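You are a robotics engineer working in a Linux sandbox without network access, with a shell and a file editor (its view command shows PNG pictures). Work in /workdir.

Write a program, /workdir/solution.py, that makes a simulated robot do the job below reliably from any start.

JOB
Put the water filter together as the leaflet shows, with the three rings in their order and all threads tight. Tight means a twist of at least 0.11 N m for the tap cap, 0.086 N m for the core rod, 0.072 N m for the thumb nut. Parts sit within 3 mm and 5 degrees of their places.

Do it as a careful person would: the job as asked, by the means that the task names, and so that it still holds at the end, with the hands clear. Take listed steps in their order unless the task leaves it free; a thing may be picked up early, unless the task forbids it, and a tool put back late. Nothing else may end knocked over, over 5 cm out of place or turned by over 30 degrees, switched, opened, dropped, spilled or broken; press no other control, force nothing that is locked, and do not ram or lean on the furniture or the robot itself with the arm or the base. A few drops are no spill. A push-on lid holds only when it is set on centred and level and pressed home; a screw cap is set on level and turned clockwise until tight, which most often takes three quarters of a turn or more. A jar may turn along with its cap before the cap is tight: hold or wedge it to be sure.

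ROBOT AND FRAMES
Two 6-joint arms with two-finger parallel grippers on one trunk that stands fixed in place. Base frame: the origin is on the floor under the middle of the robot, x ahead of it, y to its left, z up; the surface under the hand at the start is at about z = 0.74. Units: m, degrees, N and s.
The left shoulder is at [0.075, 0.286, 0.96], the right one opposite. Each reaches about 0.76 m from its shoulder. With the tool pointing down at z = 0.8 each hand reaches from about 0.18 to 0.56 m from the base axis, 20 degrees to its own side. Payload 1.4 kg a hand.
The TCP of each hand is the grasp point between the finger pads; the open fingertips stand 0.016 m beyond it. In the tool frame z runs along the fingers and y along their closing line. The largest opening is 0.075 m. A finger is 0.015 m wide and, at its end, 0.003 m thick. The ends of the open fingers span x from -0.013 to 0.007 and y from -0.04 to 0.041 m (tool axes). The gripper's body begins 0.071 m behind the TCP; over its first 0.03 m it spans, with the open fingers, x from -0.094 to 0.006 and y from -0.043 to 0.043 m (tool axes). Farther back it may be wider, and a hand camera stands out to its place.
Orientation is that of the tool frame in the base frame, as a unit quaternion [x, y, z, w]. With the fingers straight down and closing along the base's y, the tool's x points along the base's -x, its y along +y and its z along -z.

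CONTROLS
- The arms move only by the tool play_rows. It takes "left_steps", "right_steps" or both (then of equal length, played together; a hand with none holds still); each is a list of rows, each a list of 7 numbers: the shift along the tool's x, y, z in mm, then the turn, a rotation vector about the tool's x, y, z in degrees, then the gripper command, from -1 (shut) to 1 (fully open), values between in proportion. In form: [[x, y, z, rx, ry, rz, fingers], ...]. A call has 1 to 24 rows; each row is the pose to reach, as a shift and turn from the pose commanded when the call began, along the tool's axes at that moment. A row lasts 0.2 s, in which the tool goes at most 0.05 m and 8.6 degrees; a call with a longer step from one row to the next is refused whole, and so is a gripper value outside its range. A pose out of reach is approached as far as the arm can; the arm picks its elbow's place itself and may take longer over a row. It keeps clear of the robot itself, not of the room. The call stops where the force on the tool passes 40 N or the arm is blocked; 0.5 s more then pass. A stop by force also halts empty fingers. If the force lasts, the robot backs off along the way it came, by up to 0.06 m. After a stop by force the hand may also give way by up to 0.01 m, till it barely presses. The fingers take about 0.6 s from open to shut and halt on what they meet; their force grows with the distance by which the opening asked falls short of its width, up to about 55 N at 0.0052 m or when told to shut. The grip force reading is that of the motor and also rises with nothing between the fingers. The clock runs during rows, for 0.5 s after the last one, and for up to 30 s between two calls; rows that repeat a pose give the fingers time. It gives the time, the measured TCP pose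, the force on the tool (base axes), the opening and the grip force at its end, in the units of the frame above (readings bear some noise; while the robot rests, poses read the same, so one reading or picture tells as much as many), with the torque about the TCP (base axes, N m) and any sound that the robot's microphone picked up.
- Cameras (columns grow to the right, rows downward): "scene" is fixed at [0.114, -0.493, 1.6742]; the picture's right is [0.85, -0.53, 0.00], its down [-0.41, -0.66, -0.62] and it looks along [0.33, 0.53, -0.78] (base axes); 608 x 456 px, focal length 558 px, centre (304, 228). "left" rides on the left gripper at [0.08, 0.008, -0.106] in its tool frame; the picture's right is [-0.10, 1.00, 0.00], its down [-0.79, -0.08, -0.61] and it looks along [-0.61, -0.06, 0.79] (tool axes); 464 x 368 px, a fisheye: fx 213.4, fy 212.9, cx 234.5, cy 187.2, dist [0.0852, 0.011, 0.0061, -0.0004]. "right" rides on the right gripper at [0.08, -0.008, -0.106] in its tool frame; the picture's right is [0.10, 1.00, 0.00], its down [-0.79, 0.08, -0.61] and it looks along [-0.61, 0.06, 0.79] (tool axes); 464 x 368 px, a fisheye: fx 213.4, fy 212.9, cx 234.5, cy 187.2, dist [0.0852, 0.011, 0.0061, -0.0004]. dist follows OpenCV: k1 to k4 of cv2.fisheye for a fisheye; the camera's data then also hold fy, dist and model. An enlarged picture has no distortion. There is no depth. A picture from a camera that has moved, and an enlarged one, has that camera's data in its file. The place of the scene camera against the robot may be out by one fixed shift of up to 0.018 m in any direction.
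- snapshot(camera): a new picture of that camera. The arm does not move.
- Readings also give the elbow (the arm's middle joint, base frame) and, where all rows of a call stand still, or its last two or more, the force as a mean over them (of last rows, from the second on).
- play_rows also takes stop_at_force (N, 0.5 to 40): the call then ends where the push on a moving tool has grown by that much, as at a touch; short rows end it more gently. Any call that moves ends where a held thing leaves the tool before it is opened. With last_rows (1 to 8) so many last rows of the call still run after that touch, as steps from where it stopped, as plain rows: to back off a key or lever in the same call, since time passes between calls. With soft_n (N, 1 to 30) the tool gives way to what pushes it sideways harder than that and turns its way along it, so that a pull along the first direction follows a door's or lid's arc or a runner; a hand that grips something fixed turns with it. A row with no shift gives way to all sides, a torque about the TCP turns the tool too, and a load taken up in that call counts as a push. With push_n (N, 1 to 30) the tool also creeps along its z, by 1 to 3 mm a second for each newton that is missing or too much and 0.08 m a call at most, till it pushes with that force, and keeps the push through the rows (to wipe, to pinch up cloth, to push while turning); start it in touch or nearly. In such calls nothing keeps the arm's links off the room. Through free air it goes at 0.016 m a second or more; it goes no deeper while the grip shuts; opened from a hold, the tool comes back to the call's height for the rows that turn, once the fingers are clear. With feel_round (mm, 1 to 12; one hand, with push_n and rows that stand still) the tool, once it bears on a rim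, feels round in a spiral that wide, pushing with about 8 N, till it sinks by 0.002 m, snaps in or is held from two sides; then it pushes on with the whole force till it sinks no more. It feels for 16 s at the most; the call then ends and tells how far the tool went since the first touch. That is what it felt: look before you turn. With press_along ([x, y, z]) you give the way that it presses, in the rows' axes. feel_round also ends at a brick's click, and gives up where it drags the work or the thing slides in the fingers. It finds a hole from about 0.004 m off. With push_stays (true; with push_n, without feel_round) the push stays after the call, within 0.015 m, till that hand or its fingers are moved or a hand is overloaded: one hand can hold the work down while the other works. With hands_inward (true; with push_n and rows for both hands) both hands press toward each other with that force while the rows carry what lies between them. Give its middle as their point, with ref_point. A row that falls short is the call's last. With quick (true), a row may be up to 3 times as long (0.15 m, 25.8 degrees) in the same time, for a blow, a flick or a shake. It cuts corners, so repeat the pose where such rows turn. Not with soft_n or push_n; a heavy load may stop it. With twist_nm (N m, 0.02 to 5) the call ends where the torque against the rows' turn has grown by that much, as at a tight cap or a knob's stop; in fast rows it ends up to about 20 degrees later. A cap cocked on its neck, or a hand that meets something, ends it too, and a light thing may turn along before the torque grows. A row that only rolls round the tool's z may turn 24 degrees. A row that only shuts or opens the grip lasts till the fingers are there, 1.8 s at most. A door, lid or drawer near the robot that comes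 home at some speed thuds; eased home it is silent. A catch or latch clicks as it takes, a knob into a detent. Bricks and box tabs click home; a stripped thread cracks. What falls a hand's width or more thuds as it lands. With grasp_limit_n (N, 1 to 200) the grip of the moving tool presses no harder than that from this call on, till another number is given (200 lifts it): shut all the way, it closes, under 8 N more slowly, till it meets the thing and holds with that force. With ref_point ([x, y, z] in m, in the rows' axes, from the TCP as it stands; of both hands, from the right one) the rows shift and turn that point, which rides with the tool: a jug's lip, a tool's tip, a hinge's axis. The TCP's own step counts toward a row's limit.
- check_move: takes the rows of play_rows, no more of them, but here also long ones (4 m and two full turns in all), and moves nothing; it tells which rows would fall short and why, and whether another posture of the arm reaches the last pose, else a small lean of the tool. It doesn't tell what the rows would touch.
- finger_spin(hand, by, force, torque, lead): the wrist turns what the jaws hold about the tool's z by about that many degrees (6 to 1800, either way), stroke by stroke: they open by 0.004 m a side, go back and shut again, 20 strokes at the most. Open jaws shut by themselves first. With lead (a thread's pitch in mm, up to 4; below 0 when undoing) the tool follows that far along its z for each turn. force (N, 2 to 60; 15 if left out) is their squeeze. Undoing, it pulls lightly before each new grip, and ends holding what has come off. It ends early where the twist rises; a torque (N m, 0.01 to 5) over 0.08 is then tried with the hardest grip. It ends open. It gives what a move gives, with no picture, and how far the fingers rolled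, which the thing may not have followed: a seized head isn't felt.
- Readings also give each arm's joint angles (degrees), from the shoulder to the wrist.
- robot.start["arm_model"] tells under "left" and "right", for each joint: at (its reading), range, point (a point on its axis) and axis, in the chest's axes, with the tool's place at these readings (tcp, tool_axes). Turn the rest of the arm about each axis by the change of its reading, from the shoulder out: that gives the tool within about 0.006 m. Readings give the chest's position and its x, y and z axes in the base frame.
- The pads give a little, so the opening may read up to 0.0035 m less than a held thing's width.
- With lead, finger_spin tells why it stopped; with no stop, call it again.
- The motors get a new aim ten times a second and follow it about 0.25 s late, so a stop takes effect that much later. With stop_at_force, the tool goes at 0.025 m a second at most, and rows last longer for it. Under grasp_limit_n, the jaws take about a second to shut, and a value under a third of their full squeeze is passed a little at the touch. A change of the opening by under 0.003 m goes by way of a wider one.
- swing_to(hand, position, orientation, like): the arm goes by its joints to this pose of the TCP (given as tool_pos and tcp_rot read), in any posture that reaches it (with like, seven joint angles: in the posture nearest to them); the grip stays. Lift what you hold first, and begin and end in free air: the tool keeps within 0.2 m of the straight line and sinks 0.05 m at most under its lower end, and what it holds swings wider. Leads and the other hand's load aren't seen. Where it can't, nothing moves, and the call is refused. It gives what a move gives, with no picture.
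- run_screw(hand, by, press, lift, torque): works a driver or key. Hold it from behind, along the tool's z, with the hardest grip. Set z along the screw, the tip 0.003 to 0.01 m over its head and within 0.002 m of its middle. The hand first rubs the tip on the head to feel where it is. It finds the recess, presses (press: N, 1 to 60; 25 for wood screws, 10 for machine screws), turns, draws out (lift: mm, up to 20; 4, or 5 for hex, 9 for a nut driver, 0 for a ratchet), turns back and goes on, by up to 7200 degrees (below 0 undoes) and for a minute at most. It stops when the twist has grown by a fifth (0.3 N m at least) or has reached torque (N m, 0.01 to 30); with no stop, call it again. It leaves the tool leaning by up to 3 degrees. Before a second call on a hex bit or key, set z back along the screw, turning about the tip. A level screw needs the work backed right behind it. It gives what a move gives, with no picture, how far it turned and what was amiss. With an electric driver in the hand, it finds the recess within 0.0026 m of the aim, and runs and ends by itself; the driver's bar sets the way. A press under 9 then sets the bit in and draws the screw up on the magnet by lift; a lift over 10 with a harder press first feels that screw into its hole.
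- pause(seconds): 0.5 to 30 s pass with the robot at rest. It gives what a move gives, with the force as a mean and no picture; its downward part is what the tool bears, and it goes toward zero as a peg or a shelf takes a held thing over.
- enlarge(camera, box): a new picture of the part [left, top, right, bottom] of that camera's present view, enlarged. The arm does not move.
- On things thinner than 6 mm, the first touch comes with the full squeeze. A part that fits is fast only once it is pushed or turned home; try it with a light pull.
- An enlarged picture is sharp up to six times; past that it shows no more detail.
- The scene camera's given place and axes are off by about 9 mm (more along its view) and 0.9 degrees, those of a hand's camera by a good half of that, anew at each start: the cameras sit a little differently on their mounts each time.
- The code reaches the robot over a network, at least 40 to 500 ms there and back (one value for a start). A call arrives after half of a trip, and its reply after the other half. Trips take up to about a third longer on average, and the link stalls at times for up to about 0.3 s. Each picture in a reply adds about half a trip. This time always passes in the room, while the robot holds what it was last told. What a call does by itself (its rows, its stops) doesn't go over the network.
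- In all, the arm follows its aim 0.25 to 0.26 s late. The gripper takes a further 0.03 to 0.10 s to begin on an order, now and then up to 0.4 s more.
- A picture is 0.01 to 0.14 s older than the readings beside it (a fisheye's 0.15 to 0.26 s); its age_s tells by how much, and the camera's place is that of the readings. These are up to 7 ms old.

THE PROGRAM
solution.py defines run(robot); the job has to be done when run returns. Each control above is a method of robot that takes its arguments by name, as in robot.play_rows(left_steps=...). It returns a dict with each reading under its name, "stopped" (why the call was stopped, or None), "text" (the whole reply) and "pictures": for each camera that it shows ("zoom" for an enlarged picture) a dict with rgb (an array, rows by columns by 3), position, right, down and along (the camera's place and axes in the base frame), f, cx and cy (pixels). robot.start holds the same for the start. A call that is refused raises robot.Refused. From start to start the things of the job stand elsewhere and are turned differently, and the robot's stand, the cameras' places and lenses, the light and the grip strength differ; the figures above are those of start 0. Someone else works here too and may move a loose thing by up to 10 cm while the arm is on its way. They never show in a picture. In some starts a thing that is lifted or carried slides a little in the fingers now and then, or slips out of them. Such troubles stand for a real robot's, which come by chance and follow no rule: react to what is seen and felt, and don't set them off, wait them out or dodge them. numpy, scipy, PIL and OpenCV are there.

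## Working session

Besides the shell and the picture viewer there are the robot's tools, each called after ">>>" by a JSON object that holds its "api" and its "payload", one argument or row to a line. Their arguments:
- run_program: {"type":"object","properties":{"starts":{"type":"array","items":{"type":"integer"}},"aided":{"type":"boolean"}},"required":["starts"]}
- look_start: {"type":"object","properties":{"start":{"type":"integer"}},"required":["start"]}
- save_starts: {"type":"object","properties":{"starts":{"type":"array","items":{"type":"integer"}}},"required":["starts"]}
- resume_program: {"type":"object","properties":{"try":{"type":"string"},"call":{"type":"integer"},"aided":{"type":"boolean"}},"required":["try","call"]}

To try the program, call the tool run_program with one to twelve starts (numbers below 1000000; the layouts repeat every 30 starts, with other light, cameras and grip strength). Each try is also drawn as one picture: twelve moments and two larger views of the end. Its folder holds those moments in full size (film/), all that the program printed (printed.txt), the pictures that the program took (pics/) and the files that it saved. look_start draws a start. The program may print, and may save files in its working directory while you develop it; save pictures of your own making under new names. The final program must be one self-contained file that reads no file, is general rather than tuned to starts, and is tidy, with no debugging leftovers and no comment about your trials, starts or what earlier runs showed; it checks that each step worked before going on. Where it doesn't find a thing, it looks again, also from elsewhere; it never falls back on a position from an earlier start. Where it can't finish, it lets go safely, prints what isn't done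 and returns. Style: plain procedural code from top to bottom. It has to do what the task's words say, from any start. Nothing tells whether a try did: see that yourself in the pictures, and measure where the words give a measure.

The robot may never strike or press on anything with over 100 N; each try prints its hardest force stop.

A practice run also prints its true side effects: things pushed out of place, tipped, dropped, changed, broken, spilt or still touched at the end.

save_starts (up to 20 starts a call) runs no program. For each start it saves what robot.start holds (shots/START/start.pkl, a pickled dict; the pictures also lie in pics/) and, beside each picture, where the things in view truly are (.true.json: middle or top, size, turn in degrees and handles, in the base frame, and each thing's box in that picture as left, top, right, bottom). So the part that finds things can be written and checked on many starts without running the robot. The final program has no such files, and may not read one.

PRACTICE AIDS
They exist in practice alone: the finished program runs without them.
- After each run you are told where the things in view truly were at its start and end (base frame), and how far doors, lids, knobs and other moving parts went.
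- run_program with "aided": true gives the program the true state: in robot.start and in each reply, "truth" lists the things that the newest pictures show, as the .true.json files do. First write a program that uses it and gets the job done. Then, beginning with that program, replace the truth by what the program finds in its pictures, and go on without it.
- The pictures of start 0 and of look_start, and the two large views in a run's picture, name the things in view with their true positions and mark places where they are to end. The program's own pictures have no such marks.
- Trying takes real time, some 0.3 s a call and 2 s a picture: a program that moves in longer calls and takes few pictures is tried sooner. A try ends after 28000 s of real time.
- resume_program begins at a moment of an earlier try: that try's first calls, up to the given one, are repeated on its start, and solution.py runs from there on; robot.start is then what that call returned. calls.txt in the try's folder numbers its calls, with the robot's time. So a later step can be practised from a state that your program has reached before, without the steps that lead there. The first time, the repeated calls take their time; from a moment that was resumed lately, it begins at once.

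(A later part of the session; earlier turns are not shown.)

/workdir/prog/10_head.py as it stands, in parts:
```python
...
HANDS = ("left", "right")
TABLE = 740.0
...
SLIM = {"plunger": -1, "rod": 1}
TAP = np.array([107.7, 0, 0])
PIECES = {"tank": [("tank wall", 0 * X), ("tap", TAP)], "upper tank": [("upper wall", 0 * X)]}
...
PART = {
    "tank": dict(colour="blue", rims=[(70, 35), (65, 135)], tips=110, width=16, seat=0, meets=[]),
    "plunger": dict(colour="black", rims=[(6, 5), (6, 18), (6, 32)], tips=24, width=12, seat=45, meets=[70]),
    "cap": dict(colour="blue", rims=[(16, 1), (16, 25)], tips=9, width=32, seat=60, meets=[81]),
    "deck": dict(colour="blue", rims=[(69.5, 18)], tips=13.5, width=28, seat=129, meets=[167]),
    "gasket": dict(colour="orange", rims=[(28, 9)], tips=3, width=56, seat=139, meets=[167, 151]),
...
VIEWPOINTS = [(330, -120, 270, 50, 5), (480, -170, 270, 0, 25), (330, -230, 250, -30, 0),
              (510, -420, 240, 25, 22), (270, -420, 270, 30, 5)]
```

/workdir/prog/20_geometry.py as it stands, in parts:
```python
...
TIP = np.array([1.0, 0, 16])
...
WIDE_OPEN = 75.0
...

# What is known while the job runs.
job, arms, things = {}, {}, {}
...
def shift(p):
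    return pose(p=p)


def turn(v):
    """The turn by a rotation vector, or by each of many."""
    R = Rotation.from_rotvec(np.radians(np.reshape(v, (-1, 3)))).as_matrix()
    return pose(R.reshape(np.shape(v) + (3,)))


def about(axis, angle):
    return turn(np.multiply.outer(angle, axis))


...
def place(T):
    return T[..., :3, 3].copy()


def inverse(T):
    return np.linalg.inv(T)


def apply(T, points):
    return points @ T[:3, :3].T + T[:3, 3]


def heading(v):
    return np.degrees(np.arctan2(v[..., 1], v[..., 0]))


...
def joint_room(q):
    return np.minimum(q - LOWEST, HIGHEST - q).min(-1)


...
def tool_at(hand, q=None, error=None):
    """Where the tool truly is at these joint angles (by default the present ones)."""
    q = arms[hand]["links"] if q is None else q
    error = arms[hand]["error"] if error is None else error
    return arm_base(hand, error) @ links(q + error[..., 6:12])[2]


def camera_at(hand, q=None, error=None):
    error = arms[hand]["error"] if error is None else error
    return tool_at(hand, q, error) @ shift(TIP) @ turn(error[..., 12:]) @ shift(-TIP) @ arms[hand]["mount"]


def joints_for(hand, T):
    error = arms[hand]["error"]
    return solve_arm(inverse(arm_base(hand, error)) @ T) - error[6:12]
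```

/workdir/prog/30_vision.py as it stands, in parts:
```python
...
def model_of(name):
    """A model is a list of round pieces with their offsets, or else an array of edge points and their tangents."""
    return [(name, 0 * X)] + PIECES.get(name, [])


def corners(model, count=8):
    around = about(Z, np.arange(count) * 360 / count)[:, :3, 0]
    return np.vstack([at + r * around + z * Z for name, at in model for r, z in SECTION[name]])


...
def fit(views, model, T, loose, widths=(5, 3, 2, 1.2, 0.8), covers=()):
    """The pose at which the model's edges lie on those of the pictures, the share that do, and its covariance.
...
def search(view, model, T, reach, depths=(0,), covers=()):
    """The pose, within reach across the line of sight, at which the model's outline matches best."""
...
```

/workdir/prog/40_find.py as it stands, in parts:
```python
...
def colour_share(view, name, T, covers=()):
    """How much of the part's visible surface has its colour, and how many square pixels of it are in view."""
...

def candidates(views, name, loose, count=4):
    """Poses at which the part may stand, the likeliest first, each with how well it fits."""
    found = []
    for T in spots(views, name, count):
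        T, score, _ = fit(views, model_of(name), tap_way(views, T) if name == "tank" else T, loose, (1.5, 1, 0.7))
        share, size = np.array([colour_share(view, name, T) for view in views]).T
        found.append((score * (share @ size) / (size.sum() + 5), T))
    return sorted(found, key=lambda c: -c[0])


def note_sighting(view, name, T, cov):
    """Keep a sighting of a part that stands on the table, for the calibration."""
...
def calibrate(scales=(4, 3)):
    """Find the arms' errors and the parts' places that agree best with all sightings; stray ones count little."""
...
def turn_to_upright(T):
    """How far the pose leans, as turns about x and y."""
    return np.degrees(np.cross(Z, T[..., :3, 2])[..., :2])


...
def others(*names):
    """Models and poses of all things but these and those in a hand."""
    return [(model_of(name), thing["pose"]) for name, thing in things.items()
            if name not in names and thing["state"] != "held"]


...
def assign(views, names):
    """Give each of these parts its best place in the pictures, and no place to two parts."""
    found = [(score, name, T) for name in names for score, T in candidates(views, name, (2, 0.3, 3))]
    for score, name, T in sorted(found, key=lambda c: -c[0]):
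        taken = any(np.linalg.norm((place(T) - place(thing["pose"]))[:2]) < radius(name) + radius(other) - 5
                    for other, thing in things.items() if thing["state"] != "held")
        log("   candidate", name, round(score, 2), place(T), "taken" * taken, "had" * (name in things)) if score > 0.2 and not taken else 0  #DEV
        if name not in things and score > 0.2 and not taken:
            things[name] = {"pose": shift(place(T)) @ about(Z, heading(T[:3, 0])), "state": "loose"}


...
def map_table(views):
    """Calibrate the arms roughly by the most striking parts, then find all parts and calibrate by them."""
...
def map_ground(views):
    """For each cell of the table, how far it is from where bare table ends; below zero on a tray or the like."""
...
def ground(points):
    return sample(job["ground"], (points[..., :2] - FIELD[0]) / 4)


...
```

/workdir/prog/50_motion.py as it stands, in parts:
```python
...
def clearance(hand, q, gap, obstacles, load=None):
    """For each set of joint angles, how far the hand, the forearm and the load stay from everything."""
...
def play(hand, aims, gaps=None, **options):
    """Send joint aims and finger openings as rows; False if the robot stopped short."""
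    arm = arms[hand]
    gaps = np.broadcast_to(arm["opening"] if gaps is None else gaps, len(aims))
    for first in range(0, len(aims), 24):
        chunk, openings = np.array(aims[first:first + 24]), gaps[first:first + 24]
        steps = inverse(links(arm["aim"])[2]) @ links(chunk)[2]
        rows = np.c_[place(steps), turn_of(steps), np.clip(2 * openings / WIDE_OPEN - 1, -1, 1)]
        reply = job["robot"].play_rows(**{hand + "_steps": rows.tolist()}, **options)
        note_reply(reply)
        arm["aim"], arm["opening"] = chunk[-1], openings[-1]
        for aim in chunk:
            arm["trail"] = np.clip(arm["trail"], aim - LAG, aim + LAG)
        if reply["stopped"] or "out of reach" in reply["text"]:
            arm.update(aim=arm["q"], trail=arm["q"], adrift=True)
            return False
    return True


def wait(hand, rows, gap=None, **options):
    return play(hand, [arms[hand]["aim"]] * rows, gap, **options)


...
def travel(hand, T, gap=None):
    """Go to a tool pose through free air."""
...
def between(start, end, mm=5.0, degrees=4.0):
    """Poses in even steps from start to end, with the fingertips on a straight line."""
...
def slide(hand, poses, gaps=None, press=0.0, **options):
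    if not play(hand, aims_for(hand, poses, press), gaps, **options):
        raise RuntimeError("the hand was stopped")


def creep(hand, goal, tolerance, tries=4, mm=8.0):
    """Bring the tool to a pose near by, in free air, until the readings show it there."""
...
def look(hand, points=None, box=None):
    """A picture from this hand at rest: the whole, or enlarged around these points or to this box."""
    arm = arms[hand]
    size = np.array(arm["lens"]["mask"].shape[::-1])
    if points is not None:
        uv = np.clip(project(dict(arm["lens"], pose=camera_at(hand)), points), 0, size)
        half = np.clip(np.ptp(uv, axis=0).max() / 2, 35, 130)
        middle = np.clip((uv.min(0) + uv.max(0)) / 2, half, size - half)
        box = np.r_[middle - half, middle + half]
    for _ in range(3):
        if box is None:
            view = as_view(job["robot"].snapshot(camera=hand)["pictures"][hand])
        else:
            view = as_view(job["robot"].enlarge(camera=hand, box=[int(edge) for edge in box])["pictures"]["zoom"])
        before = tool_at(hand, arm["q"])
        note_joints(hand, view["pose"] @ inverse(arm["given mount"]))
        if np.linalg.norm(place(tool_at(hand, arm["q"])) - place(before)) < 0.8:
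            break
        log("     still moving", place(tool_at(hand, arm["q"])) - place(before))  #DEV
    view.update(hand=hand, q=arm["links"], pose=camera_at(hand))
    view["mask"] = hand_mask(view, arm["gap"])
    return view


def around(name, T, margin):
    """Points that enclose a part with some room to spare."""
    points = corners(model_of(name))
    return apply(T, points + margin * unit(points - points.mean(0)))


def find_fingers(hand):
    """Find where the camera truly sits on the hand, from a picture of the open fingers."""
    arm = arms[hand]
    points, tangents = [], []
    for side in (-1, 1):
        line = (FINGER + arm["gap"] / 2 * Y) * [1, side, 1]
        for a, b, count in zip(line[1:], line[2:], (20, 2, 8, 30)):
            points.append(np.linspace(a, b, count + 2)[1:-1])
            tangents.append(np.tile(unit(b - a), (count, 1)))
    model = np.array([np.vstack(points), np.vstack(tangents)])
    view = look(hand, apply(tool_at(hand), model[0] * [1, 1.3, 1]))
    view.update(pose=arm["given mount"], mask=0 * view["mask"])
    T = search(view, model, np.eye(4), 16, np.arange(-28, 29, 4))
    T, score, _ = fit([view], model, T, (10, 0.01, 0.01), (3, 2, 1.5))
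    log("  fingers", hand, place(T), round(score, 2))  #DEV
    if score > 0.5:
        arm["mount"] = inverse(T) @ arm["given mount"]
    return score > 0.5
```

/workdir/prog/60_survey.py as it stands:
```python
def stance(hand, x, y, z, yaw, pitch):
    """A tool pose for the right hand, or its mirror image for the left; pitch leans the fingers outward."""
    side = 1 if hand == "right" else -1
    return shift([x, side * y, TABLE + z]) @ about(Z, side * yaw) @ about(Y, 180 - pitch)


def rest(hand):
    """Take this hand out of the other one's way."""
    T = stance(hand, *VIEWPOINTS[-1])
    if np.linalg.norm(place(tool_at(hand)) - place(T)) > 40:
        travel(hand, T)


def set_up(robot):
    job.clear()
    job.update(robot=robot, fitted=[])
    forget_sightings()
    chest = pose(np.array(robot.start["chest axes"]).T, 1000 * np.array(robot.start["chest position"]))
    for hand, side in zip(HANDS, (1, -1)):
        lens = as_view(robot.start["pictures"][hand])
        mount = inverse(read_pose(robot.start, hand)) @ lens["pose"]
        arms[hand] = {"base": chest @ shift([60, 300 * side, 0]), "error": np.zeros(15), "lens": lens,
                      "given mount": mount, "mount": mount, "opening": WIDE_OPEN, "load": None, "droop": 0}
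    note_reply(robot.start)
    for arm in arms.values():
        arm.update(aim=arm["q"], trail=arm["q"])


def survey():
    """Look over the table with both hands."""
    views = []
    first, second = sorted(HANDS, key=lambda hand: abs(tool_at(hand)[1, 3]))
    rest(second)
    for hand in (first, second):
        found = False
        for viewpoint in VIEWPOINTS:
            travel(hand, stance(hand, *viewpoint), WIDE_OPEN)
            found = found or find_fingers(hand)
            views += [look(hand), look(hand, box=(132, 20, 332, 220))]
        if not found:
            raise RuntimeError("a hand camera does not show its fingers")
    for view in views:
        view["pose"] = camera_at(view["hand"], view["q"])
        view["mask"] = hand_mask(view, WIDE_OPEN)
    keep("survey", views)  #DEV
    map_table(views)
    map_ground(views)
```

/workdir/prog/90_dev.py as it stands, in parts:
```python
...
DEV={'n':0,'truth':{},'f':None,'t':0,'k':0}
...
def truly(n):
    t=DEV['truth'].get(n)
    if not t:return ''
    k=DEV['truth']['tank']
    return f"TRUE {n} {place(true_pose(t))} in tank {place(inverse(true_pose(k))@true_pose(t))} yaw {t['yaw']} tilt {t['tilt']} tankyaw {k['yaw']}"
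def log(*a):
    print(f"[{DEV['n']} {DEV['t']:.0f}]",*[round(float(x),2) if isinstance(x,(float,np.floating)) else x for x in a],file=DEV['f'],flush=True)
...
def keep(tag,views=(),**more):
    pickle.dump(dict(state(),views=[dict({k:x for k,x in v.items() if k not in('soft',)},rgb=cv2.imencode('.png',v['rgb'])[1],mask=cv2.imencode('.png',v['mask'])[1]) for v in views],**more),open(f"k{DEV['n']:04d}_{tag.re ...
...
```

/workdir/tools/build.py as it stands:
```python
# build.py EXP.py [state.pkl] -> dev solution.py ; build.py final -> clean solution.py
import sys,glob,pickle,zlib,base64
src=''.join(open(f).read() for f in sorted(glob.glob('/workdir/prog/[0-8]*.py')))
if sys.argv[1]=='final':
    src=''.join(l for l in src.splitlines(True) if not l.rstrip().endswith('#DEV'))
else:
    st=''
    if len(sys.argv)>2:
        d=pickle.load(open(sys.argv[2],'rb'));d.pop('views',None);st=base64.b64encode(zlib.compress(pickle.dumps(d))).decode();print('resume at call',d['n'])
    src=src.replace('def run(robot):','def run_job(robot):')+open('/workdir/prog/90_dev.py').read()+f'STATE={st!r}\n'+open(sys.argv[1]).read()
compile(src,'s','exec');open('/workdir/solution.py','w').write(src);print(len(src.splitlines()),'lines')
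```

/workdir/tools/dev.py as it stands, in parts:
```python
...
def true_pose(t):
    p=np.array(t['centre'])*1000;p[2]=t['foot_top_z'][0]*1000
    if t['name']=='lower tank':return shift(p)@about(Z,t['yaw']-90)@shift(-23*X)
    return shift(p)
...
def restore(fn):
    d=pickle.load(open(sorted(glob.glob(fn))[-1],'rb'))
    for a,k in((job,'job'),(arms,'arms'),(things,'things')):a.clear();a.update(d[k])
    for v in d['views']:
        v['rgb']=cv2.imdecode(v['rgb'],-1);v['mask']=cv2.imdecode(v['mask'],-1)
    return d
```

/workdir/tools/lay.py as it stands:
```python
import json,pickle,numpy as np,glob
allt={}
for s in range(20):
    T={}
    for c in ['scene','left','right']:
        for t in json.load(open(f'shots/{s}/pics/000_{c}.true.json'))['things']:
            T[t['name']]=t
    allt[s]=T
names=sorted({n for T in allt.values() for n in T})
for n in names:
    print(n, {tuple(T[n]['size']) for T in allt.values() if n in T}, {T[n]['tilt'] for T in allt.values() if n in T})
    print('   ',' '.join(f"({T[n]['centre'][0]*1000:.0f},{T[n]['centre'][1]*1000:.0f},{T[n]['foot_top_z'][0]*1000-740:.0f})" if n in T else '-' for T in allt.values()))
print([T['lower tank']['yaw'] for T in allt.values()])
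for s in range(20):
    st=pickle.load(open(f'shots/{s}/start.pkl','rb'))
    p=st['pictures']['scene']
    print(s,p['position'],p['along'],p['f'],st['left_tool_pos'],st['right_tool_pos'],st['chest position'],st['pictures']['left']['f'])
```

```bash
cd /workdir && python - <<'E'
s=open('prog/40_find.py').read()
s=s.replace('''def candidates(views, name, loose, count=4):''','''def candidates(views, name, loose, count):''')
s=s.replace('''        found.append((score * (share @ size) / (size.sum() + 5), T))
''','''        found.append((score * (share @ size) / (size.sum() + 5), T))
        if found[-1][0] > 0.45:
            break
''')
s=s.replace("candidates(views, name, (2, 0.3, 3))]","candidates(views, name, (2, 0.3, 3), 16 if name in SLIM else 5)]")
s=s.replace("if name not in things and score > 0.2 and not taken:","if name not in things and score > 0.3 and not taken:")
open('prog/40_find.py','w').write(s)

s=open('prog/30_vision.py').read()
s=s.replace('''    return [(name, 0 * X)] + PIECES.get(name, [])
''','''    model = [(name, 0 * X)] + PIECES.get(name, [])
    for part in job["fitted"] if name == "tank" else ():
        model += [(piece, at + seat_of(part)) for piece, at in model_of(part)]
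    return model


def seat_of(name):
    """Where a part belongs, in the tank's frame."""
    return TAP * (name in ("plunger", "cap")) + PART[name]["seat"] * Z
''')
open('prog/30_vision.py','w').write(s)

s=open('prog/50_motion.py').read()
s=s.replace('''    view.update(hand=hand, q=arm["links"], pose=camera_at(hand))
''','''    view.update(hand=hand, q=arm["links"], pose=camera_at(hand), rgb=cv2.transform(view["rgb"], arm["balance"]))
''')
s=s.replace('''if reply["stopped"] or "out of reach" in reply["text"]:''','''if reply["stopped"] or "out of reach" in reply["text"] or "short" in reply["text"]:''')
s=s.replace('''        arm["mount"] = inverse(T) @ arm["given mount"]
    return score > 0.5
''','''        arm["mount"] = inverse(T) @ arm["given mount"]
    return score > 0.5


def balance_colours(hand):
    """Take the colour cast out of this hand's pictures, so that its own fingers look neutral."""
    view = look(hand)
    own = cv2.erode(view["mask"], np.ones((15, 15)))[:260] > 0
    colour = view["rgb"][:260][own].mean(0)
    arms[hand]["balance"] = np.diag(colour.mean() / colour)
''')
open('prog/50_motion.py','w').write(s)

s=open('prog/60_survey.py').read()
s=s.replace('''"given mount": mount, "mount": mount, "opening": WIDE_OPEN, "load": None, "droop": 0}''','''"given mount": mount, "mount": mount, "balance": np.eye(3), "opening": WIDE_OPEN,
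                      "load": None, "droop": 0}''')
a=s.index('def survey')
s=s[:a]+'''def look_round(hand):
    """Pictures of the table from all this hand's viewpoints."""
    views = []
    for viewpoint in VIEWPOINTS:
        travel(hand, stance(hand, *viewpoint), WIDE_OPEN)
        views += [look(hand), look(hand, box=(132, 20, 332, 220))]
    return views


def survey():
    """Look over the table with both hands."""
    views = []
    first, second = sorted(HANDS, key=lambda hand: abs(tool_at(hand)[1, 3]))
    rest(second)
    for hand in (first, second):
        for viewpoint in VIEWPOINTS:
            travel(hand, stance(hand, *viewpoint), WIDE_OPEN)
            if find_fingers(hand):
                break
        else:
            raise RuntimeError("a hand camera does not show its fingers")
        balance_colours(hand)
        views += look_round(hand)
    keep("survey", views)  #DEV
    map_table(views)
    map_ground(views)
'''
open('prog/60_survey.py','w').write(s)
E
cat > prog/70_handle.py <<'E'


# ---------------------------------------------------------------- choosing grips

def grip(name, pitch, side=1):
    """The tool's pose on a part, in the part's frame. The upper tank is taken by its wall, on either side."""
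    at = side * 63.8 * (name == "upper tank") * Y + PART[name]["tips"] * Z
    return shift(at) @ about(Y, 180 - pitch) @ shift(-TIP)


def height(name):
    return corners(model_of(name))[:, 2].max()


def hover(name):
    """How far the hand rises from a part to be clear above it."""
    return max(35, height(name) - PART[name]["tips"] + 15)


def merit(hand, poses, rise, gap, obstacles, load=None):
    """How good each tool pose is, from there up by rise: 2 at best, below 0 where it is out of reach or collides."""
    q = joints_for(hand, np.array([shift(z * Z) @ poses for z in (0, rise / 2, rise)]))
    room = joint_room(q).min(0)
    clear = np.full(room.shape, -10.0)
    if (room > 2).any():
        clear[room > 2] = clearance(hand, q[:, room > 2], gap, obstacles, load).min(0)
    wrist = (q[0, ..., 4] / 90) ** 2 + (q[0, ..., 5] / 120) ** 2
    value = np.minimum(room / 15, 1) * 0.6 + np.minimum(clear / 8, 1) + 0.4 - 0.2 * wrist
    return np.where((room > 2) & (clear > 1), value, -10)


def pick_merit(hand, name, T, grips, gap):
    """The merit of each grip, from each side, on a part that stands there; the fingers shun the trays' rims."""
    poses = T @ about(Z, YAWS) @ grips[:, None]
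    value = merit(hand, poses, hover(name), gap, others(name) + [(model_of(name), T)] * (name == "tank"))
    if PART[name]["tips"] < 12:
        tips = np.array([place(poses @ shift(TIP + [x, y, 0])) for x in (-8, 8) for y in (-gap / 2 - 2, gap / 2 + 2)])
        value = np.where(value > 0, value * np.clip(np.abs(ground(tips) + 2).min(0) / 12, 0.1, 1), value)
    return value


def fit_merit(hand, name, grips):
    """The merit of each grip, from each side, for putting the part in its place on the tank."""
    part = PART[name]
    poses = shift(apply(things["tank"]["pose"], seat_of(name))) @ about(Z, YAWS) @ grips[:, None]
    rise = max(part["meets"][0] + 14 - part["seat"], hover(name))
    return merit(hand, shift(6 * Z) @ poses, rise - 6, part["width"] + 12, others(name))


def choose_grip(name, goal_merit):
    """The merit, hand, opening and grip that are best both for taking the part and for where it is to go."""
    best = (-np.inf,)
    for hand in HANDS:
        for side in (-1, 1) if name == "upper tank" else (1,):
            grips = grip(name, PITCHES, side)
            ahead = goal_merit(hand, name, grips).max(1) - ((PITCHES - 21) / 35) ** 2
            for spare in (11, 19):
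                gap = PART[name]["width"] + spare
                T = shift(place(things[name]["pose"]))
                value = pick_merit(hand, name, T, grips, gap) + ahead[:, None] + spare / 50
                i, k = np.unravel_index(value.argmax(), value.shape)
                if value[i, k] > best[0]:
                    best = value[i, k], hand, gap, about(Z, YAWS[k]) @ grips[i]
                    note = (PITCHES[i], YAWS[k], side, ahead[i])  #DEV
    log("  grip", name, *best[:3], "pitch, yaw, side, ahead", *note)  #DEV
    return best


# ---------------------------------------------------------------- taking and setting down

def sight(hand, name):
    """Look closely at a loose part; its pose, or None if it is not where it was."""
    T, model, covers = things[name]["pose"], model_of(name), others(name)
    view = look(hand, around(name, T, 16))
    T, score, cov = fit([view], model, search(view, model, T, 12, (-6, 0, 6), covers), (4, 1, 3), covers=covers)
    share, _ = colour_share(view, name, T, covers)
    log("  sight", name, place(T) - place(things[name]["pose"]), turn_to_upright(T), score, share)  #DEV
    keep("sight " + name, [view], T=T)  #DEV
    if score < 0.3 or share < 0.5:
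        return None
    if np.linalg.norm(place(T) - place(things[name]["pose"])) > 8:
        things[name]["mark"] = None
    note_sighting(view, name, T, cov)
    calibrate()
    return camera_at(hand, view["q"]) @ inverse(view["pose"]) @ T


def shut(hand, name, force):
    """Close the fingers; whether they hold something as wide as this part."""
    wait(hand, 1, 0, grasp_limit_n=force)
    log("  shut", name, arms[hand]["gap"], job["reply"][hand + "_gripper_force"], truly(name))  #DEV
    return holds(hand, name)


def holds(hand, name):
    return max(PART[name]["width"] - 4.5, 0.3) < arms[hand]["gap"] < PART[name]["width"] + 2


def rise(hand, mm):
    T = tool_at(hand)
    slide(hand, between(T, shift(mm * Z) @ T, 14))


def take(name, hand, gap, held):
    """Take hold of a part with this grip."""
    rest(HANDS[hand == "left"])
    up = shift(hover(name) * Z)
    travel(hand, up @ shift(place(things[name]["pose"])) @ held, gap)
    T = sight(hand, name)
    if T is None:
        raise RuntimeError("the " + name + " is not where it was")
    goal = shift(place(T)) @ held
    above = shift((height(name) - PART[name]["tips"] + 6) * Z) @ goal
    creep(hand, above, 2.0, 3, 12)
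    creep(hand, goal, 1.2, 3, 10)
    if not shut(hand, name, PART[name].get("force", 20)):
        let_go(hand, name, gap)
        raise RuntimeError("the fingers missed the " + name)
    load = inverse(tool_at(hand)) @ shift(place(T)) @ about(Z, heading(T[:3, 0]))
    load[1, 3] = inverse(held)[1, 3]
    arms[hand]["load"] = (name, load)
    things[name].update(state="held", mark=None)


def let_go(hand, name, gap):
    """Ease the arm, open the fingers and lift them clear."""
    arm = arms[hand]
    play(hand, [arm["q"]] * 3, [arm["opening"], arm["opening"], gap])
    arm.update(load=None, droop=0)
    rise(hand, hover(name))


def held_pose(hand):
    return tool_at(hand) @ arms[hand]["load"][1]


def carry_tank(site):
    """Lift the tank a little by its column and set it down at the site."""
    T, best = things["tank"]["pose"], (0,)
    spin = heading(site[:3, 0]) - heading(T[:3, 0])
    for hand in HANDS:
        grips = grip("tank", PITCHES)
        here = pick_merit(hand, "tank", shift(place(T)), grips, 34)
        there = pick_merit(hand, "tank", shift(place(site)) @ about(Z, spin), grips, 34)
        i, k = np.unravel_index((here + there).argmax(), here.shape)
        if here[i, k] + there[i, k] > best[0]:
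            best = here[i, k] + there[i, k], hand, 34, about(Z, YAWS[k]) @ grips[i]
            log("  tank grip", *best[:3], PITCHES[i], YAWS[k])  #DEV
    if best[0] <= 0:
        raise RuntimeError("the tank is out of reach")
    hand = best[1]
    take("tank", *best[1:])
    start, end, up = tool_at(hand), site @ inverse(arms[hand]["load"][1]), shift(12 * Z)
    slide(hand, between(start, up @ start, 3.1), press=-TANK_WEIGHT * np.linspace(0.25, 1, 4))
    log("  lifted", place(tool_at(hand)) - place(start), truly("tank"))  #DEV
    slide(hand, between(up @ start, up @ end, 14, 6), press=-TANK_WEIGHT)
    log("  over", place(tool_at(hand)) - place(end), truly("tank"))  #DEV
    slide(hand, between(up @ end, end, 1.6), press=TANK_WEIGHT * np.linspace(-1, 0.2, 8))
    log("  down", place(tool_at(hand)) - place(end), truly("tank"))  #DEV
    T = held_pose(hand)
    things["tank"].update(pose=shift([*place(T)[:2], TABLE]) @ about(Z, heading(T[:3, 0])), state="loose")
    let_go(hand, "tank", 34)
    if sight(hand, "tank") is None:
        raise RuntimeError("the tank is not where it was set down")


# ---------------------------------------------------------------- fitting

def line_up(hand, name):
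    """Look at the held part and at its place together; the tank's pose as this hand sees it."""
    arm, part = arms[hand], PART[name]
    tank, T = things["tank"]["pose"], held_pose(hand)
    close = around(name, T, 8)
    views = [look(hand), look(hand, np.vstack([close, close - 25 * Z]))]
    model = model_of(name)
    T = search(views[1], model, T, 6)
    T, held_score, cov = fit(views[1:], model, T, (1.5, 3, 0.01))
    covers = [(model, T)] + others("tank")
    tank = fit(views[:1], model_of("tank"), tank, (5, 1, 3), (3, 2), covers)[0]
    tank, score, cov2 = fit(views, model_of("tank"), tank, (5, 1, 3), (3, 2, 1.2, 0.8), covers)
    log("  line up", name, "in hand", (place(T) - place(held_pose(hand))), turn_to_upright(T), held_score, "tank", place(tank) - place(things["tank"]["pose"]), turn_to_upright(tank), score)  #DEV
    log("     seen in tank", place(inverse(tank) @ T), truly(name))  #DEV
    keep("line " + name, views, T=T, tank=tank)  #DEV
    arm["load"] = (name, inverse(tool_at(hand)) @ T)
    return tank


def upright_hold(hand, tank):
    """The tool's pose, turned no more than it takes, that stands the held part at the origin parallel to the tank."""
    T = held_pose(hand)
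    return turn(np.degrees(np.cross(T[:3, 2], tank[:3, 2]))) @ shift(-place(T)) @ tool_at(hand)


def insert(hand, name):
    """Carry the held part to the tank and lower it into its place."""
    arm, part = arms[hand], PART[name]
    held = upright_hold(hand, np.eye(4))
    rise(hand, 25)
    held = about(Z, YAWS[fit_merit(hand, name, held[None])[0].argmax()]) @ held
    axis = seat_of(name) * [1, 1, 0]
    travel(hand, shift(apply(things["tank"]["pose"], axis + (part["meets"][0] + 16) * Z)) @ held)
    tank = line_up(hand, name)
    at = lambda z: shift(apply(tank, axis + z * Z)) @ held
    held = upright_hold(hand, tank)
    creep(hand, at(part["meets"][0] + 6), 1.5, 2)
    tank = line_up(hand, name)
    held = upright_hold(hand, tank)
    for meets, end in zip(part["meets"], part["meets"][1:] + [part["seat"] - 3]):
        creep(hand, at(meets + 3), 0.7, 5)
        path = between(at(meets + 3), at(meets - 7), 2)
        slide(hand, path)
        log("  entered", place(inverse(tank) @ held_pose(hand)), truly(name))  #DEV
        if end + 3 < meets - 7:
            slide(hand, between(at(meets - 7), at(end + 3), 6))
            log("  lowered", place(inverse(tank) @ held_pose(hand)), truly(name))  #DEV
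    slide(hand, [at(part["seat"] - 0.5)] * 2, press=2)
    log("  pressed", place(inverse(tank) @ held_pose(hand)), truly(name))  #DEV
    return tank, at
E
cat >> prog/20_geometry.py <<'E'
E
python - <<'E'
s=open('/workdir/prog/20_geometry.py').read()
s=s.replace('''# What is known while''','''# The sides from which a part may be taken, and how far the fingers may lean outward.
YAWS = np.arange(-180, 180, 10)
PITCHES = np.array([-15, -5, 5, 13, 21, 28, 35, 41, 46])
TANK_WEIGHT = 5.5

# What is known while''')
open('/workdir/prog/20_geometry.py','w').write(s)
E
python tools/lay.py 2>/dev/null | cut -c1-260
```

```text
carbon ring {(0.044, 0.044, 0.02)} {0}
    (661,-212,0) (512,-455,0) (605,-366,0) (341,-184,4) (335,-170,4) (248,-40,0) (319,-64,0) (700,-299,0) (650,-291,0) (636,-376,0) (288,-228,4) (328,-114,4) (271,-116,4) (553,-82,0) (476,-177,4) (419,-230,4) (309,-253,0) (357,-251,4) (285,-223,4) (278,-330,0)
ceramic sleeve {(0.056, 0.056, 0.065)} {0}
    (475,-130,4) (263,-16,0) (598,-61,4) (637,-275,0) (504,-270,4) (250,39,0) (427,-164,4) (366,-38,0) (525,-180,4) (532,-268,4) (667,-247,0) (592,-293,0) (521,-372,0) (415,-188,4) (632,-262,0) (406,-348,4) (454,-109,4) (306,-120,0) (505,-232,4) (475,-80,4)
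core rod {(0.016, 0.016, 0.086)} {0}
    (485,-283,4) (485,-333,4) (585,-233,4) (535,-283,4) (485,-333,4) (485,-333,4) (535,-333,4) (585,-333,4) (535,-333,4) (535,-433,4) (483,-314,4) (485,-283,4) (485,-283,4) (535,-333,4) (535,-333,4) (485,-383,4) (588,-279,4) (535,-383,4) (483,-381,4) (485,-233
end plate {(0.056, 0.056, 0.009)} {0}
    (329,396,4) (282,290,4) (399,444,4) (355,398,4) (341,288,4) (305,325,4) (293,331,4) (426,315,4) (404,316,4) (329,257,4) (287,378,4) (248,54,0) (262,348,4) (327,286,4) (387,363,4) (287,237,4) (426,358,4) (332,292,4) (287,228,4) (286,460,4)
filter deck {(0.139, 0.139, 0.022)} {0, 1}
    (310,217,4) (310,167,4) (430,270,4) (360,217,4) (310,167,4) (297,189,4) (343,162,4) (410,167,4) (370,164,4) (358,60,4) (303,170,4) (306,288,4) (310,217,4) (372,164,4) (360,167,4) (310,117,4) (400,208,4) (363,117,4) (291,90,3) (292,269,4)
filter lid {(0.134, 0.134, 0.037)} {0, 1}
    (460,217,4) (460,167,4) (580,262,4) (510,217,4) (460,167,4) (460,167,4) (493,163,4) (560,167,4) (520,163,4) (508,59,4) (453,162,4) (460,217,4) (460,217,4) (522,166,4) (510,167,4) (476,100,4) (550,211,4) (513,113,4) (449,114,4) (442,266,4)
gasket {(0.056, 0.056, 0.009)} {0}
    (353,-129,4) (217,-402,0) (529,-241,4) (332,-392,0) (412,-348,4) (328,-336,4) (686,-251,0) (383,-307,4) (388,-465,0) (353,-520,0) (351,-462,0) (241,-31,0) (327,-293,4) (413,-437,0) (339,-270,4) (240,-81,0) (379,-397,0) (443,-353,4) (538,-517,0) (667,-151,0
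green tray {(0.32, 0.31, 0.012)} {0}
    (385,295,0) (385,245,0) (509,344,0) (435,295,0) (385,245,0) (385,245,0) (417,240,0) (485,245,0) (446,242,0) (433,138,0) (382,244,0) (385,295,0) (385,295,0) (446,243,0) (435,245,0) (385,195,0) (473,288,0) (440,193,0) (370,188,0) (368,346,0)
grey tray {(0.25, 0.3, 0.012)} {0}
    (385,-205,0) (385,-255,0) - (435,-205,0) (385,-255,0) (385,-255,0) (435,-255,0) (485,-255,0) (435,-255,0) (435,-355,0) (384,-235,0) (385,-205,0) (385,-205,0) (435,-255,0) (435,-255,0) (385,-305,0) (488,-202,0) (435,-305,0) (385,-301,0) (385,-155,0)
lower tank {(0.144, 0.19, 0.167)} {0}
    (445,21,0) (443,-14,0) (484,64,0) (483,30,0) (427,-28,0) (455,-29,0) (513,-31,0) (533,-28,0) (479,-29,0) (480,-133,0) (377,-15,0) (417,29,0) (472,38,0) (383,-22,0) (487,-21,0) (464,-78,0) (525,30,0) (498,-78,0) (413,-80,0) (448,80,0)
mineral ring {(0.044, 0.044, 0.02)} {0}
    (267,-161,4) (333,-260,4) (361,-60,4) (258,-263,0) (341,-455,0) (574,-349,0) (555,-157,4) (473,-255,4) (314,-1,0) (342,-427,4) (451,-229,4) (426,-163,4) (419,-267,4) (331,-233,4) (299,-10,0) (212,-233,0) (342,-37,0) (545,-473,0) (369,-222,4) (389,-201,4)
sand ring {(0.044, 0.044, 0.02)} {0}
    (404,-273,4) (337,-192,4) (448,-151,4) (303,-5,0) (435,-175,4) (442,-432,0) (318,-317,4) (355,-453,0) (377,-334,4) (583,-505,0) (596,-390,0) (385,-245,4) (275,57,0) (633,-434,0) (475,-471,0) (403,-524,0) (384,-200,4) (532,-212,4) (481,-319,4) (302,-220,4)
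tap cap {(0.032, 0.032, 0.027)} {0}
    (322,-415,0) (389,-455,0) (673,-336,0) (592,-416,0) (233,-85,0) (486,-257,4) (436,-488,0) (562,-160,4) (333,-215,4) (346,-94,0) (449,-390,0) (415,-398,0) (484,-210,4) (537,-450,0) (326,-482,0) (660,-344,0) (599,-213,4) (254,-253,0) (435,-406,4) (246,45,0)
tap plunger {(0.012, 0.012, 0.036)} {0}
    (310,-71,0) (361,-118,0) (351,140,0) (448,-307,4) (210,-174,0) (247,-169,4) (274,-200,0) (399,-208,4) (476,-140,4) (378,-360,4) (244,28,0) (315,-430,0) (220,55,0) (534,-278,4) (271,-163,0) (313,-267,4) (373,29,0) (375,-191,4) (228,-92,0) (422,-20,0)
thumb nut {(0.03, 0.03, 0.02)} {0}
    (213,11,0) (277,-321,4) (337,41,0) (481,-163,4) (530,-439,0) (252,-436,0) (449,-335,4) (482,-359,4) (539,-417,0) (404,-250,4) (262,-396,0) (492,-142,4) (562,-254,0) (477,-272,4) (544,-226,4) (565,-501,0) (664,-386,0) (463,-482,0) (266,-373,4) (497,-344,0)
upper tank {(0.13, 0.13, 0.118)} {0}
    (460,373,4) (472,321,4) (544,422,4) (510,373,4) (460,323,4) (461,323,4) (491,319,4) (572,318,4) (522,319,4) (509,215,4) (461,318,4) (460,373,4) (460,373,4) (520,322,4) (510,323,4) (460,273,4) (546,367,4) (518,269,4) (441,270,4) (445,422,4)
[-97.0, -90.0, -92.0, -93.0, -95.0, 84.0, -93.0, -98.0, -97.0, -91.0, -91.0, -89.0, -94.0, 92.0, -91.0, -92.0, -90.0, -94.0, -90.0, -87.0]
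0 [ 0.114  -0.493   1.6742] [ 0.3319  0.5292 -0.7809] 558.3 [0.2652, 0.0685, 1.0044] [0.2513, -0.4774, 0.9806] [0.0, 0.0, 0.9601] 213.4
1 [-0.2789  0.6552  1.8544] [ 0.4125 -0.5147 -0.7516] 626.4 [0.2747, 0.005, 0.9835] [0.2817, -0.2751, 1.0066] [0.0, 0.0, 0.96] 213.4
2 [-0.1197 -1.6656  2.2622] [ 0.2748  0.7478 -0.6044] 626.4 [0.2758, 0.4427, 1.0042] [0.2481, -0.4803, 0.9795] [0.0, 0.0001, 0.96] 213.4
3 [0.0936 0.2182 1.8094] [ 0.3199 -0.1929 -0.9276] 564.6 [0.2594, 0.0818, 1.005] [0.316, -0.2365, 0.9814] [-0.0, 0.0001, 0.9599] 213.4
4 [ 0.2172 -0.8405  1.3674] [ 0.2095  0.7694 -0.6034] 509.8 [0.2705, 0.0402, 0.9819] [0.325, -0.2212, 0.9813] [-0.0001, 0.0, 0.9602] 213.4
5 [ 0.0386 -0.8342  1.2522] [ 0.3329  0.8143 -0.4754] 515.0 [0.264, 0.0661, 0.9831] [0.3363, -0.2051, 0.9826] [0.0001, 0.0, 0.9599] 213.4
6 [-0.1635 -0.8569  1.7156] [ 0.4367  0.5914 -0.6779] 626.4 [0.3178, 0.1098, 0.9819] [0.3292, -0.2171, 0.9815] [-0.0, 0.0, 0.96] 213.4
7 [0.011  0.3739 1.6162] [ 0.5577 -0.4306 -0.7096] 605.5 [0.2903, 0.4181, 0.9791] [0.3211, -0.2283, 1.0131] [0.0, -0.0001, 0.96] 213.4
8 [ 0.131  -0.8354  1.9068] [ 0.2428  0.5646 -0.7888] 574.8 [0.2955, 0.4033, 0.9797] [0.2929, -0.2633, 0.9813] [0.0001, -0.0001, 0.9599] 213.4
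9 [-0.0796 -1.3684  1.9354] [ 0.323   0.7029 -0.6337] 626.4 [0.2739, 0.0116, 0.9822] [0.2969, -0.2977, 1.0214] [0.0001, -0.0, 0.9601] 213.4
10 [ 0.1415 -0.2474  1.8107] [ 0.1947  0.1389 -0.971 ] 402.4 [0.2725, 0.0264, 0.9825] [0.3527, -0.2681, 0.9817] [-0.0001, 0.0, 0.96] 213.4
11 [ 0.0073 -0.7995  1.2029] [ 0.3824  0.8251 -0.4159] 534.8 [0.2563, 0.0913, 1.0128] [0.3055, -0.1255, 0.9816] [-0.0001, -0.0001, 0.9601] 213.4
12 [0.1928 0.2336 1.8117] [ 0.1371 -0.1886 -0.9724] 456.2 [0.2667, 0.0615, 1.0125] [0.2933, -0.1595, 1.0111] [-0.0, 0.0001, 0.9601] 213.4
13 [0.1904 0.1204 1.8343] [ 0.1909 -0.1663 -0.9674] 517.3 [0.2635, 0.0689, 0.9826] [0.2251, -0.5003, 1.0075] [-0.0001, 0.0, 0.9598] 213.4
14 [0.116  0.1848 1.7883] [ 0.2763 -0.1851 -0.9431] 566.6 [0.2843, 0.4244, 0.9782] [0.3279, -0.2186, 0.9815] [0.0001, 0.0001, 0.9599] 213.4
15 [ 0.0445 -1.4359  1.9129] [ 0.183   0.7676 -0.6142] 626.4 [0.269, 0.0529, 0.9817] [0.3273, -0.219, 0.9814] [-0.0, -0.0001, 0.9598] 213.4
16 [ 0.12   -1.3386  1.9269] [ 0.2138  0.7549 -0.62  ] 626.4 [0.2882, 0.4262, 0.9776] [0.3272, -0.2193, 0.9812] [-0.0, -0.0, 0.9599] 213.4
17 [-0.2214 -0.8937  2.2704] [ 0.3822  0.4734 -0.7936] 626.4 [0.2989, 0.3955, 0.9789] [0.3051, -0.2493, 1.0312] [0.0002, -0.0002, 0.96] 213.4
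18 [0.0946 0.3185 2.1376] [ 0.2303 -0.2876 -0.9296] 545.6 [0.2718, 0.034, 0.982] [0.2899, -0.2682, 1.024] [0.0001, -0.0002, 0.9601] 213.4
19 [-0.306  -0.9107  2.1768] [ 0.398   0.5266 -0.7512] 626.4 [0.2636, 0.0744, 1.0198] [0.2973, -0.149, 0.9812] [-0.0, 0.0001, 0.9601] 213.4
```

```bash
cd /workdir && cat > exp/mech1.py <<'E'
def do(name):
    value,hand,gap,held=choose_grip(name,fit_merit)
    take(name,hand,gap,held);keep('taken')
    tank,at=insert(hand,name);job['tank seen']=tank;keep('in')
    return hand
def done(hand,name):
    job['fitted'].append(name);del things[name];let_go(hand,name,PART[name]['width']+12);log(truly(name))
    v=look(hand);log(truly(name));keep('done',[v])
def experiment(robot):
    set_up(robot);survey();keep('mapped')
    for h in HANDS:log(h,arms[h]['error'])
    log([(n,place(things[n]['pose'])-place(true_pose(DEV['truth'][n])) if n in things else 'MISSING') for n in PART])
    y=things['tank']['pose'][1,3]
    for h in HANDS:
        T=shift([260,y,TABLE])@about(Z,-70 if h=='left' else 70)@about(Y,170)@shift(-TIP)
        travel(h,shift(30*Z)@T,10);slide(h,between(shift(30*Z)@T,T,4))
        for p in(2,4,6):slide(h,[T]*2,press=p);log('touch',h,p,apply(tool_at(h),TIP),job['reply'][h+'_wrist_force'])
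        rise(h,30);rest(h)
    keep('touched')
    carry_tank(shift([360,y,TABLE])@about(Z,-130));keep('carried');log(truly('tank'))
    done(do('plunger'),'plunger')
    do('cap')
E
python tools/build.py exp/mech1.py && cat > tmp/a.py <<'E'
import sys;sys.path.insert(0,'tools')
from dev import *
d=restore('runs/008_start4/k*mapped.pkl')
things['tank']['pose']=shift([360,-28,740])@about(Z,-130)
for n in list(PART)[1:]:
    t=time.time();choose_grip(n,fit_merit);print(round(time.time()-t,1))
E
python tmp/a.py
```

```text
1269 lines
  grip plunger 4.013735979598229 left 31 pitch, yaw, side, ahead 13 -80 1 1.6349644637739285
0.2
  grip cap 4.190152416995461 right 51 pitch, yaw, side, ahead 28 140 1 1.9598801765996963
0.3
  grip deck 4.379590559325226 left 47 pitch, yaw, side, ahead 21 -30 1 1.9997685366739726
0.2
  grip gasket 4.379163931779205 right 75 pitch, yaw, side, ahead 21 0 1 1.9995765524919265
0.1
  grip rod 4.379527827169576 right 35 pitch, yaw, side, ahead 21 0 1 1.9995827766955203
0.1
  grip red ring 4.379182613385606 right 63 pitch, yaw, side, ahead 21 -30 1 1.9995724827855965
0.1
  grip yellow ring 4.379553526773126 right 63 pitch, yaw, side, ahead 21 20 1 1.9995756470164023
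0.1
  grip black ring 4.3782665116102635 left 63 pitch, yaw, side, ahead 21 -50 1 1.9997606506933643
0.2
  grip sleeve 4.3386663984859455 right 75 pitch, yaw, side, ahead 28 0 1 1.9595271467292248
0.1
  grip plate 4.33928500077227 left 75 pitch, yaw, side, ahead 28 0 1 1.959777290006393
0.1
  grip nut 4.379387040304135 right 49 pitch, yaw, side, ahead 21 -10 1 1.9995933388226352
0.1
  grip upper tank 4.210043002835639 left 21.5 pitch, yaw, side, ahead 35 10 1 1.8302571573885884
0.1
  grip lid 4.339605375166596 left 44 pitch, yaw, side, ahead 28 -20 1 1.9597685526694388
0.1
```

>>> {"api": "run_program", "payload": {
  "starts": [13,17,12],
  "aided": true
}}

```text
start 13: the program ran to its end; ended at 66 s after 42 calls; force stops 1, the hardest at 40 N; side effects: filter tank is still touched; picture: runs/009_start13/film.png
truly, at the start (base frame, m): lower tank middle [0.383, -0.022, 0.823], turned 92.0 degrees; tap plunger middle [0.534, -0.278, 0.762], turned 109.0 degrees; filter deck middle [0.372, 0.164, 0.755], turned -89.0 degrees; gasket middle [0.413, -0.437, 0.744], turned 66.0 degrees; mineral ring middle [0.331, -0.233, 0.754], turned -11.0 degrees; sand ring middle [0.633, -0.434, 0.75], turned -158.0 degrees; carbon ring middle [0.553, -0.082, 0.75], turned -70.0 degrees; ceramic sleeve middle [0.415, -0.188, 0.776], turned -179.0 degrees; end plate middle [0.327, 0.286, 0.748], turned -49.0 degrees; upper tank middle [0.52, 0.322, 0.803], turned -89.0 degrees; filter lid middle [0.522, 0.166, 0.762], turned -89.0 degrees; tap cap middle [0.537, -0.45, 0.753], turned -36.0 degrees; core rod middle [0.535, -0.333, 0.787], turned 90.0 degrees; thumb nut middle [0.477, -0.272, 0.754], turned -160.0 degrees; green tray middle [0.446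, 0.243, 0.746], turned -89.0 degrees; grey tray middle [0.435, -0.255, 0.746], turned -90.0 degrees
truly, at the end (base frame, m): lower tank middle [0.383, -0.022, 0.823], turned 92.0 degrees; tap plunger middle [0.534, -0.278, 0.762], turned 109.0 degrees; filter deck middle [0.372, 0.164, 0.755], turned -89.0 degrees; gasket middle [0.413, -0.437, 0.744], turned 66.0 degrees; mineral ring middle [0.331, -0.233, 0.754], turned -11.0 degrees; sand ring middle [0.633, -0.434, 0.75], turned -158.0 degrees; carbon ring middle [0.553, -0.082, 0.75], turned -70.0 degrees; ceramic sleeve middle [0.415, -0.188, 0.776], turned -179.0 degrees; end plate middle [0.327, 0.286, 0.748], turned -49.0 degrees; upper tank middle [0.52, 0.322, 0.803], turned -89.0 degrees; filter lid middle [0.522, 0.166, 0.762], turned -89.0 degrees; tap cap middle [0.537, -0.45, 0.753], turned -36.0 degrees; core rod middle [0.535, -0.333, 0.787], turned 90.0 degrees; thumb nut middle [0.477, -0.272, 0.754], turned -160.0 degrees; grey tray middle [0.435, -0.255, 0.746], turned -90.0 degrees; green tray middle [0.446, 0.243, 0.746], turned -89.0 degrees

start 17: the program ran to its end; ended at 155 s after 118 calls; force stops 0; side effects: filter knob is still touched; picture: runs/009_start17/film.png
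truly, at the start (base frame, m): lower tank middle [0.498, -0.078, 0.823], turned -94.0 degrees; tap plunger middle [0.375, -0.191, 0.762], turned 56.0 degrees; filter deck middle [0.363, 0.117, 0.755], turned -92.0 degrees; gasket middle [0.443, -0.353, 0.748], turned -93.0 degrees; mineral ring middle [0.545, -0.473, 0.75], turned 110.0 degrees; sand ring middle [0.532, -0.212, 0.754], turned -158.0 degrees; carbon ring middle [0.357, -0.251, 0.754], turned -142.0 degrees; ceramic sleeve middle [0.306, -0.12, 0.772], turned -176.0 degrees; end plate middle [0.332, 0.292, 0.748], turned -28.0 degrees; upper tank middle [0.518, 0.269, 0.803], turned -92.0 degrees; filter lid middle [0.513, 0.113, 0.762], turned -92.0 degrees; tap cap middle [0.254, -0.253, 0.753], turned -158.0 degrees; core rod middle [0.535, -0.383, 0.787], turned 90.0 degrees; thumb nut middle [0.463, -0.482, 0.75], turned 169.0 degrees; grey tray middle [0.435, -0.305, 0.746], turned -90.0 degrees; green tray middle [0.44, 0.193, 0.746], turned -92.0 degrees
truly, at the end (base frame, m): lower tank middle [0.34, -0.105, 0.824], turned -41.0 degrees; tap plunger middle [0.285, -0.169, 0.804], turned 49.0 degrees; filter deck middle [0.363, 0.117, 0.755], turned -92.0 degrees; gasket middle [0.443, -0.353, 0.748], turned -93.0 degrees; mineral ring middle [0.545, -0.473, 0.75], turned 110.0 degrees; sand ring middle [0.532, -0.212, 0.754], turned -158.0 degrees; carbon ring middle [0.357, -0.251, 0.754], turned -142.0 degrees; ceramic sleeve middle [0.263, -0.131, 0.772], turned 132.0 degrees; end plate middle [0.332, 0.292, 0.748], turned -28.0 degrees; upper tank middle [0.518, 0.269, 0.803], turned -92.0 degrees; filter lid middle [0.513, 0.113, 0.762], turned -92.0 degrees; tap cap middle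 [0.285, -0.169, 0.821], turned 153.0 degrees; core rod middle [0.535, -0.383, 0.787], turned 90.0 degrees; thumb nut middle [0.463, -0.482, 0.75], turned 169.0 degrees; grey tray middle [0.435, -0.305, 0.746], turned -90.0 degrees; green tray middle [0.44, 0.193, 0.746], turned -92.0 degrees

start 12: the program ran to its end; ended at 159 s after 118 calls; force stops 0; side effects: filter knob is still touched; picture: runs/009_start12/film.png
truly, at the start (base frame, m): lower tank middle [0.472, 0.038, 0.823], turned -94.0 degrees; tap plunger middle [0.22, 0.055, 0.758], turned -9.0 degrees; filter deck middle [0.31, 0.217, 0.755], turned -90.0 degrees; gasket middle [0.327, -0.293, 0.748], turned 139.0 degrees; mineral ring middle [0.419, -0.267, 0.754], turned 177.0 degrees; sand ring middle [0.275, 0.057, 0.75], turned 88.0 degrees; carbon ring middle [0.271, -0.116, 0.754], turned 62.0 degrees; ceramic sleeve middle [0.521, -0.372, 0.772], turned 96.0 degrees; end plate middle [0.262, 0.348, 0.748], turned 139.0 degrees; upper tank middle [0.46, 0.373, 0.803], turned -90.0 degrees; filter lid middle [0.46, 0.217, 0.762], turned -90.0 degrees; tap cap middle [0.484, -0.21, 0.757], turned 159.0 degrees; core rod middle [0.485, -0.283, 0.787], turned 90.0 degrees; thumb nut middle [0.562, -0.254, 0.75], turned 11.0 degrees; grey tray middle [0.385, -0.205, 0.746], turned -90.0 degrees; green tray middle [0.385, 0.295, 0.746], turned -90.0 degrees
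truly, at the end (base frame, m): lower tank middle [0.325, 0.007, 0.823], turned -42.0 degrees; tap plunger middle [0.268, -0.056, 0.804], turned -38.0 degrees; filter deck middle [0.31, 0.217, 0.755], turned -90.0 degrees; gasket middle [0.327, -0.293, 0.748], turned 139.0 degrees; mineral ring middle [0.419, -0.267, 0.754], turned 177.0 degrees; sand ring middle [0.253, -0.009, 0.75], turned 98.0 degrees; carbon ring middle [0.271, -0.116, 0.754], turned 62.0 degrees; ceramic sleeve middle [0.521, -0.372, 0.772], turned 96.0 degrees; end plate middle [0.262, 0.348, 0.748], turned 139.0 degrees; upper tank middle [0.46, 0.373, 0.803], turned -90.0 degrees; filter lid middle [0.46, 0.217, 0.762], turned -90.0 degrees; tap cap middle [0.268, -0.057, 0.821], turned -162.0 degrees; core rod middle [0.485, -0.283, 0.787], turned 90.0 degrees; thumb nut middle [0.562, -0.254, 0.75], turned 11.0 degrees; grey tray middle [0.385, -0.205, 0.746], turned -90.0 degrees; green tray middle [0.385, 0.295, 0.746], turned -90.0 degrees
```

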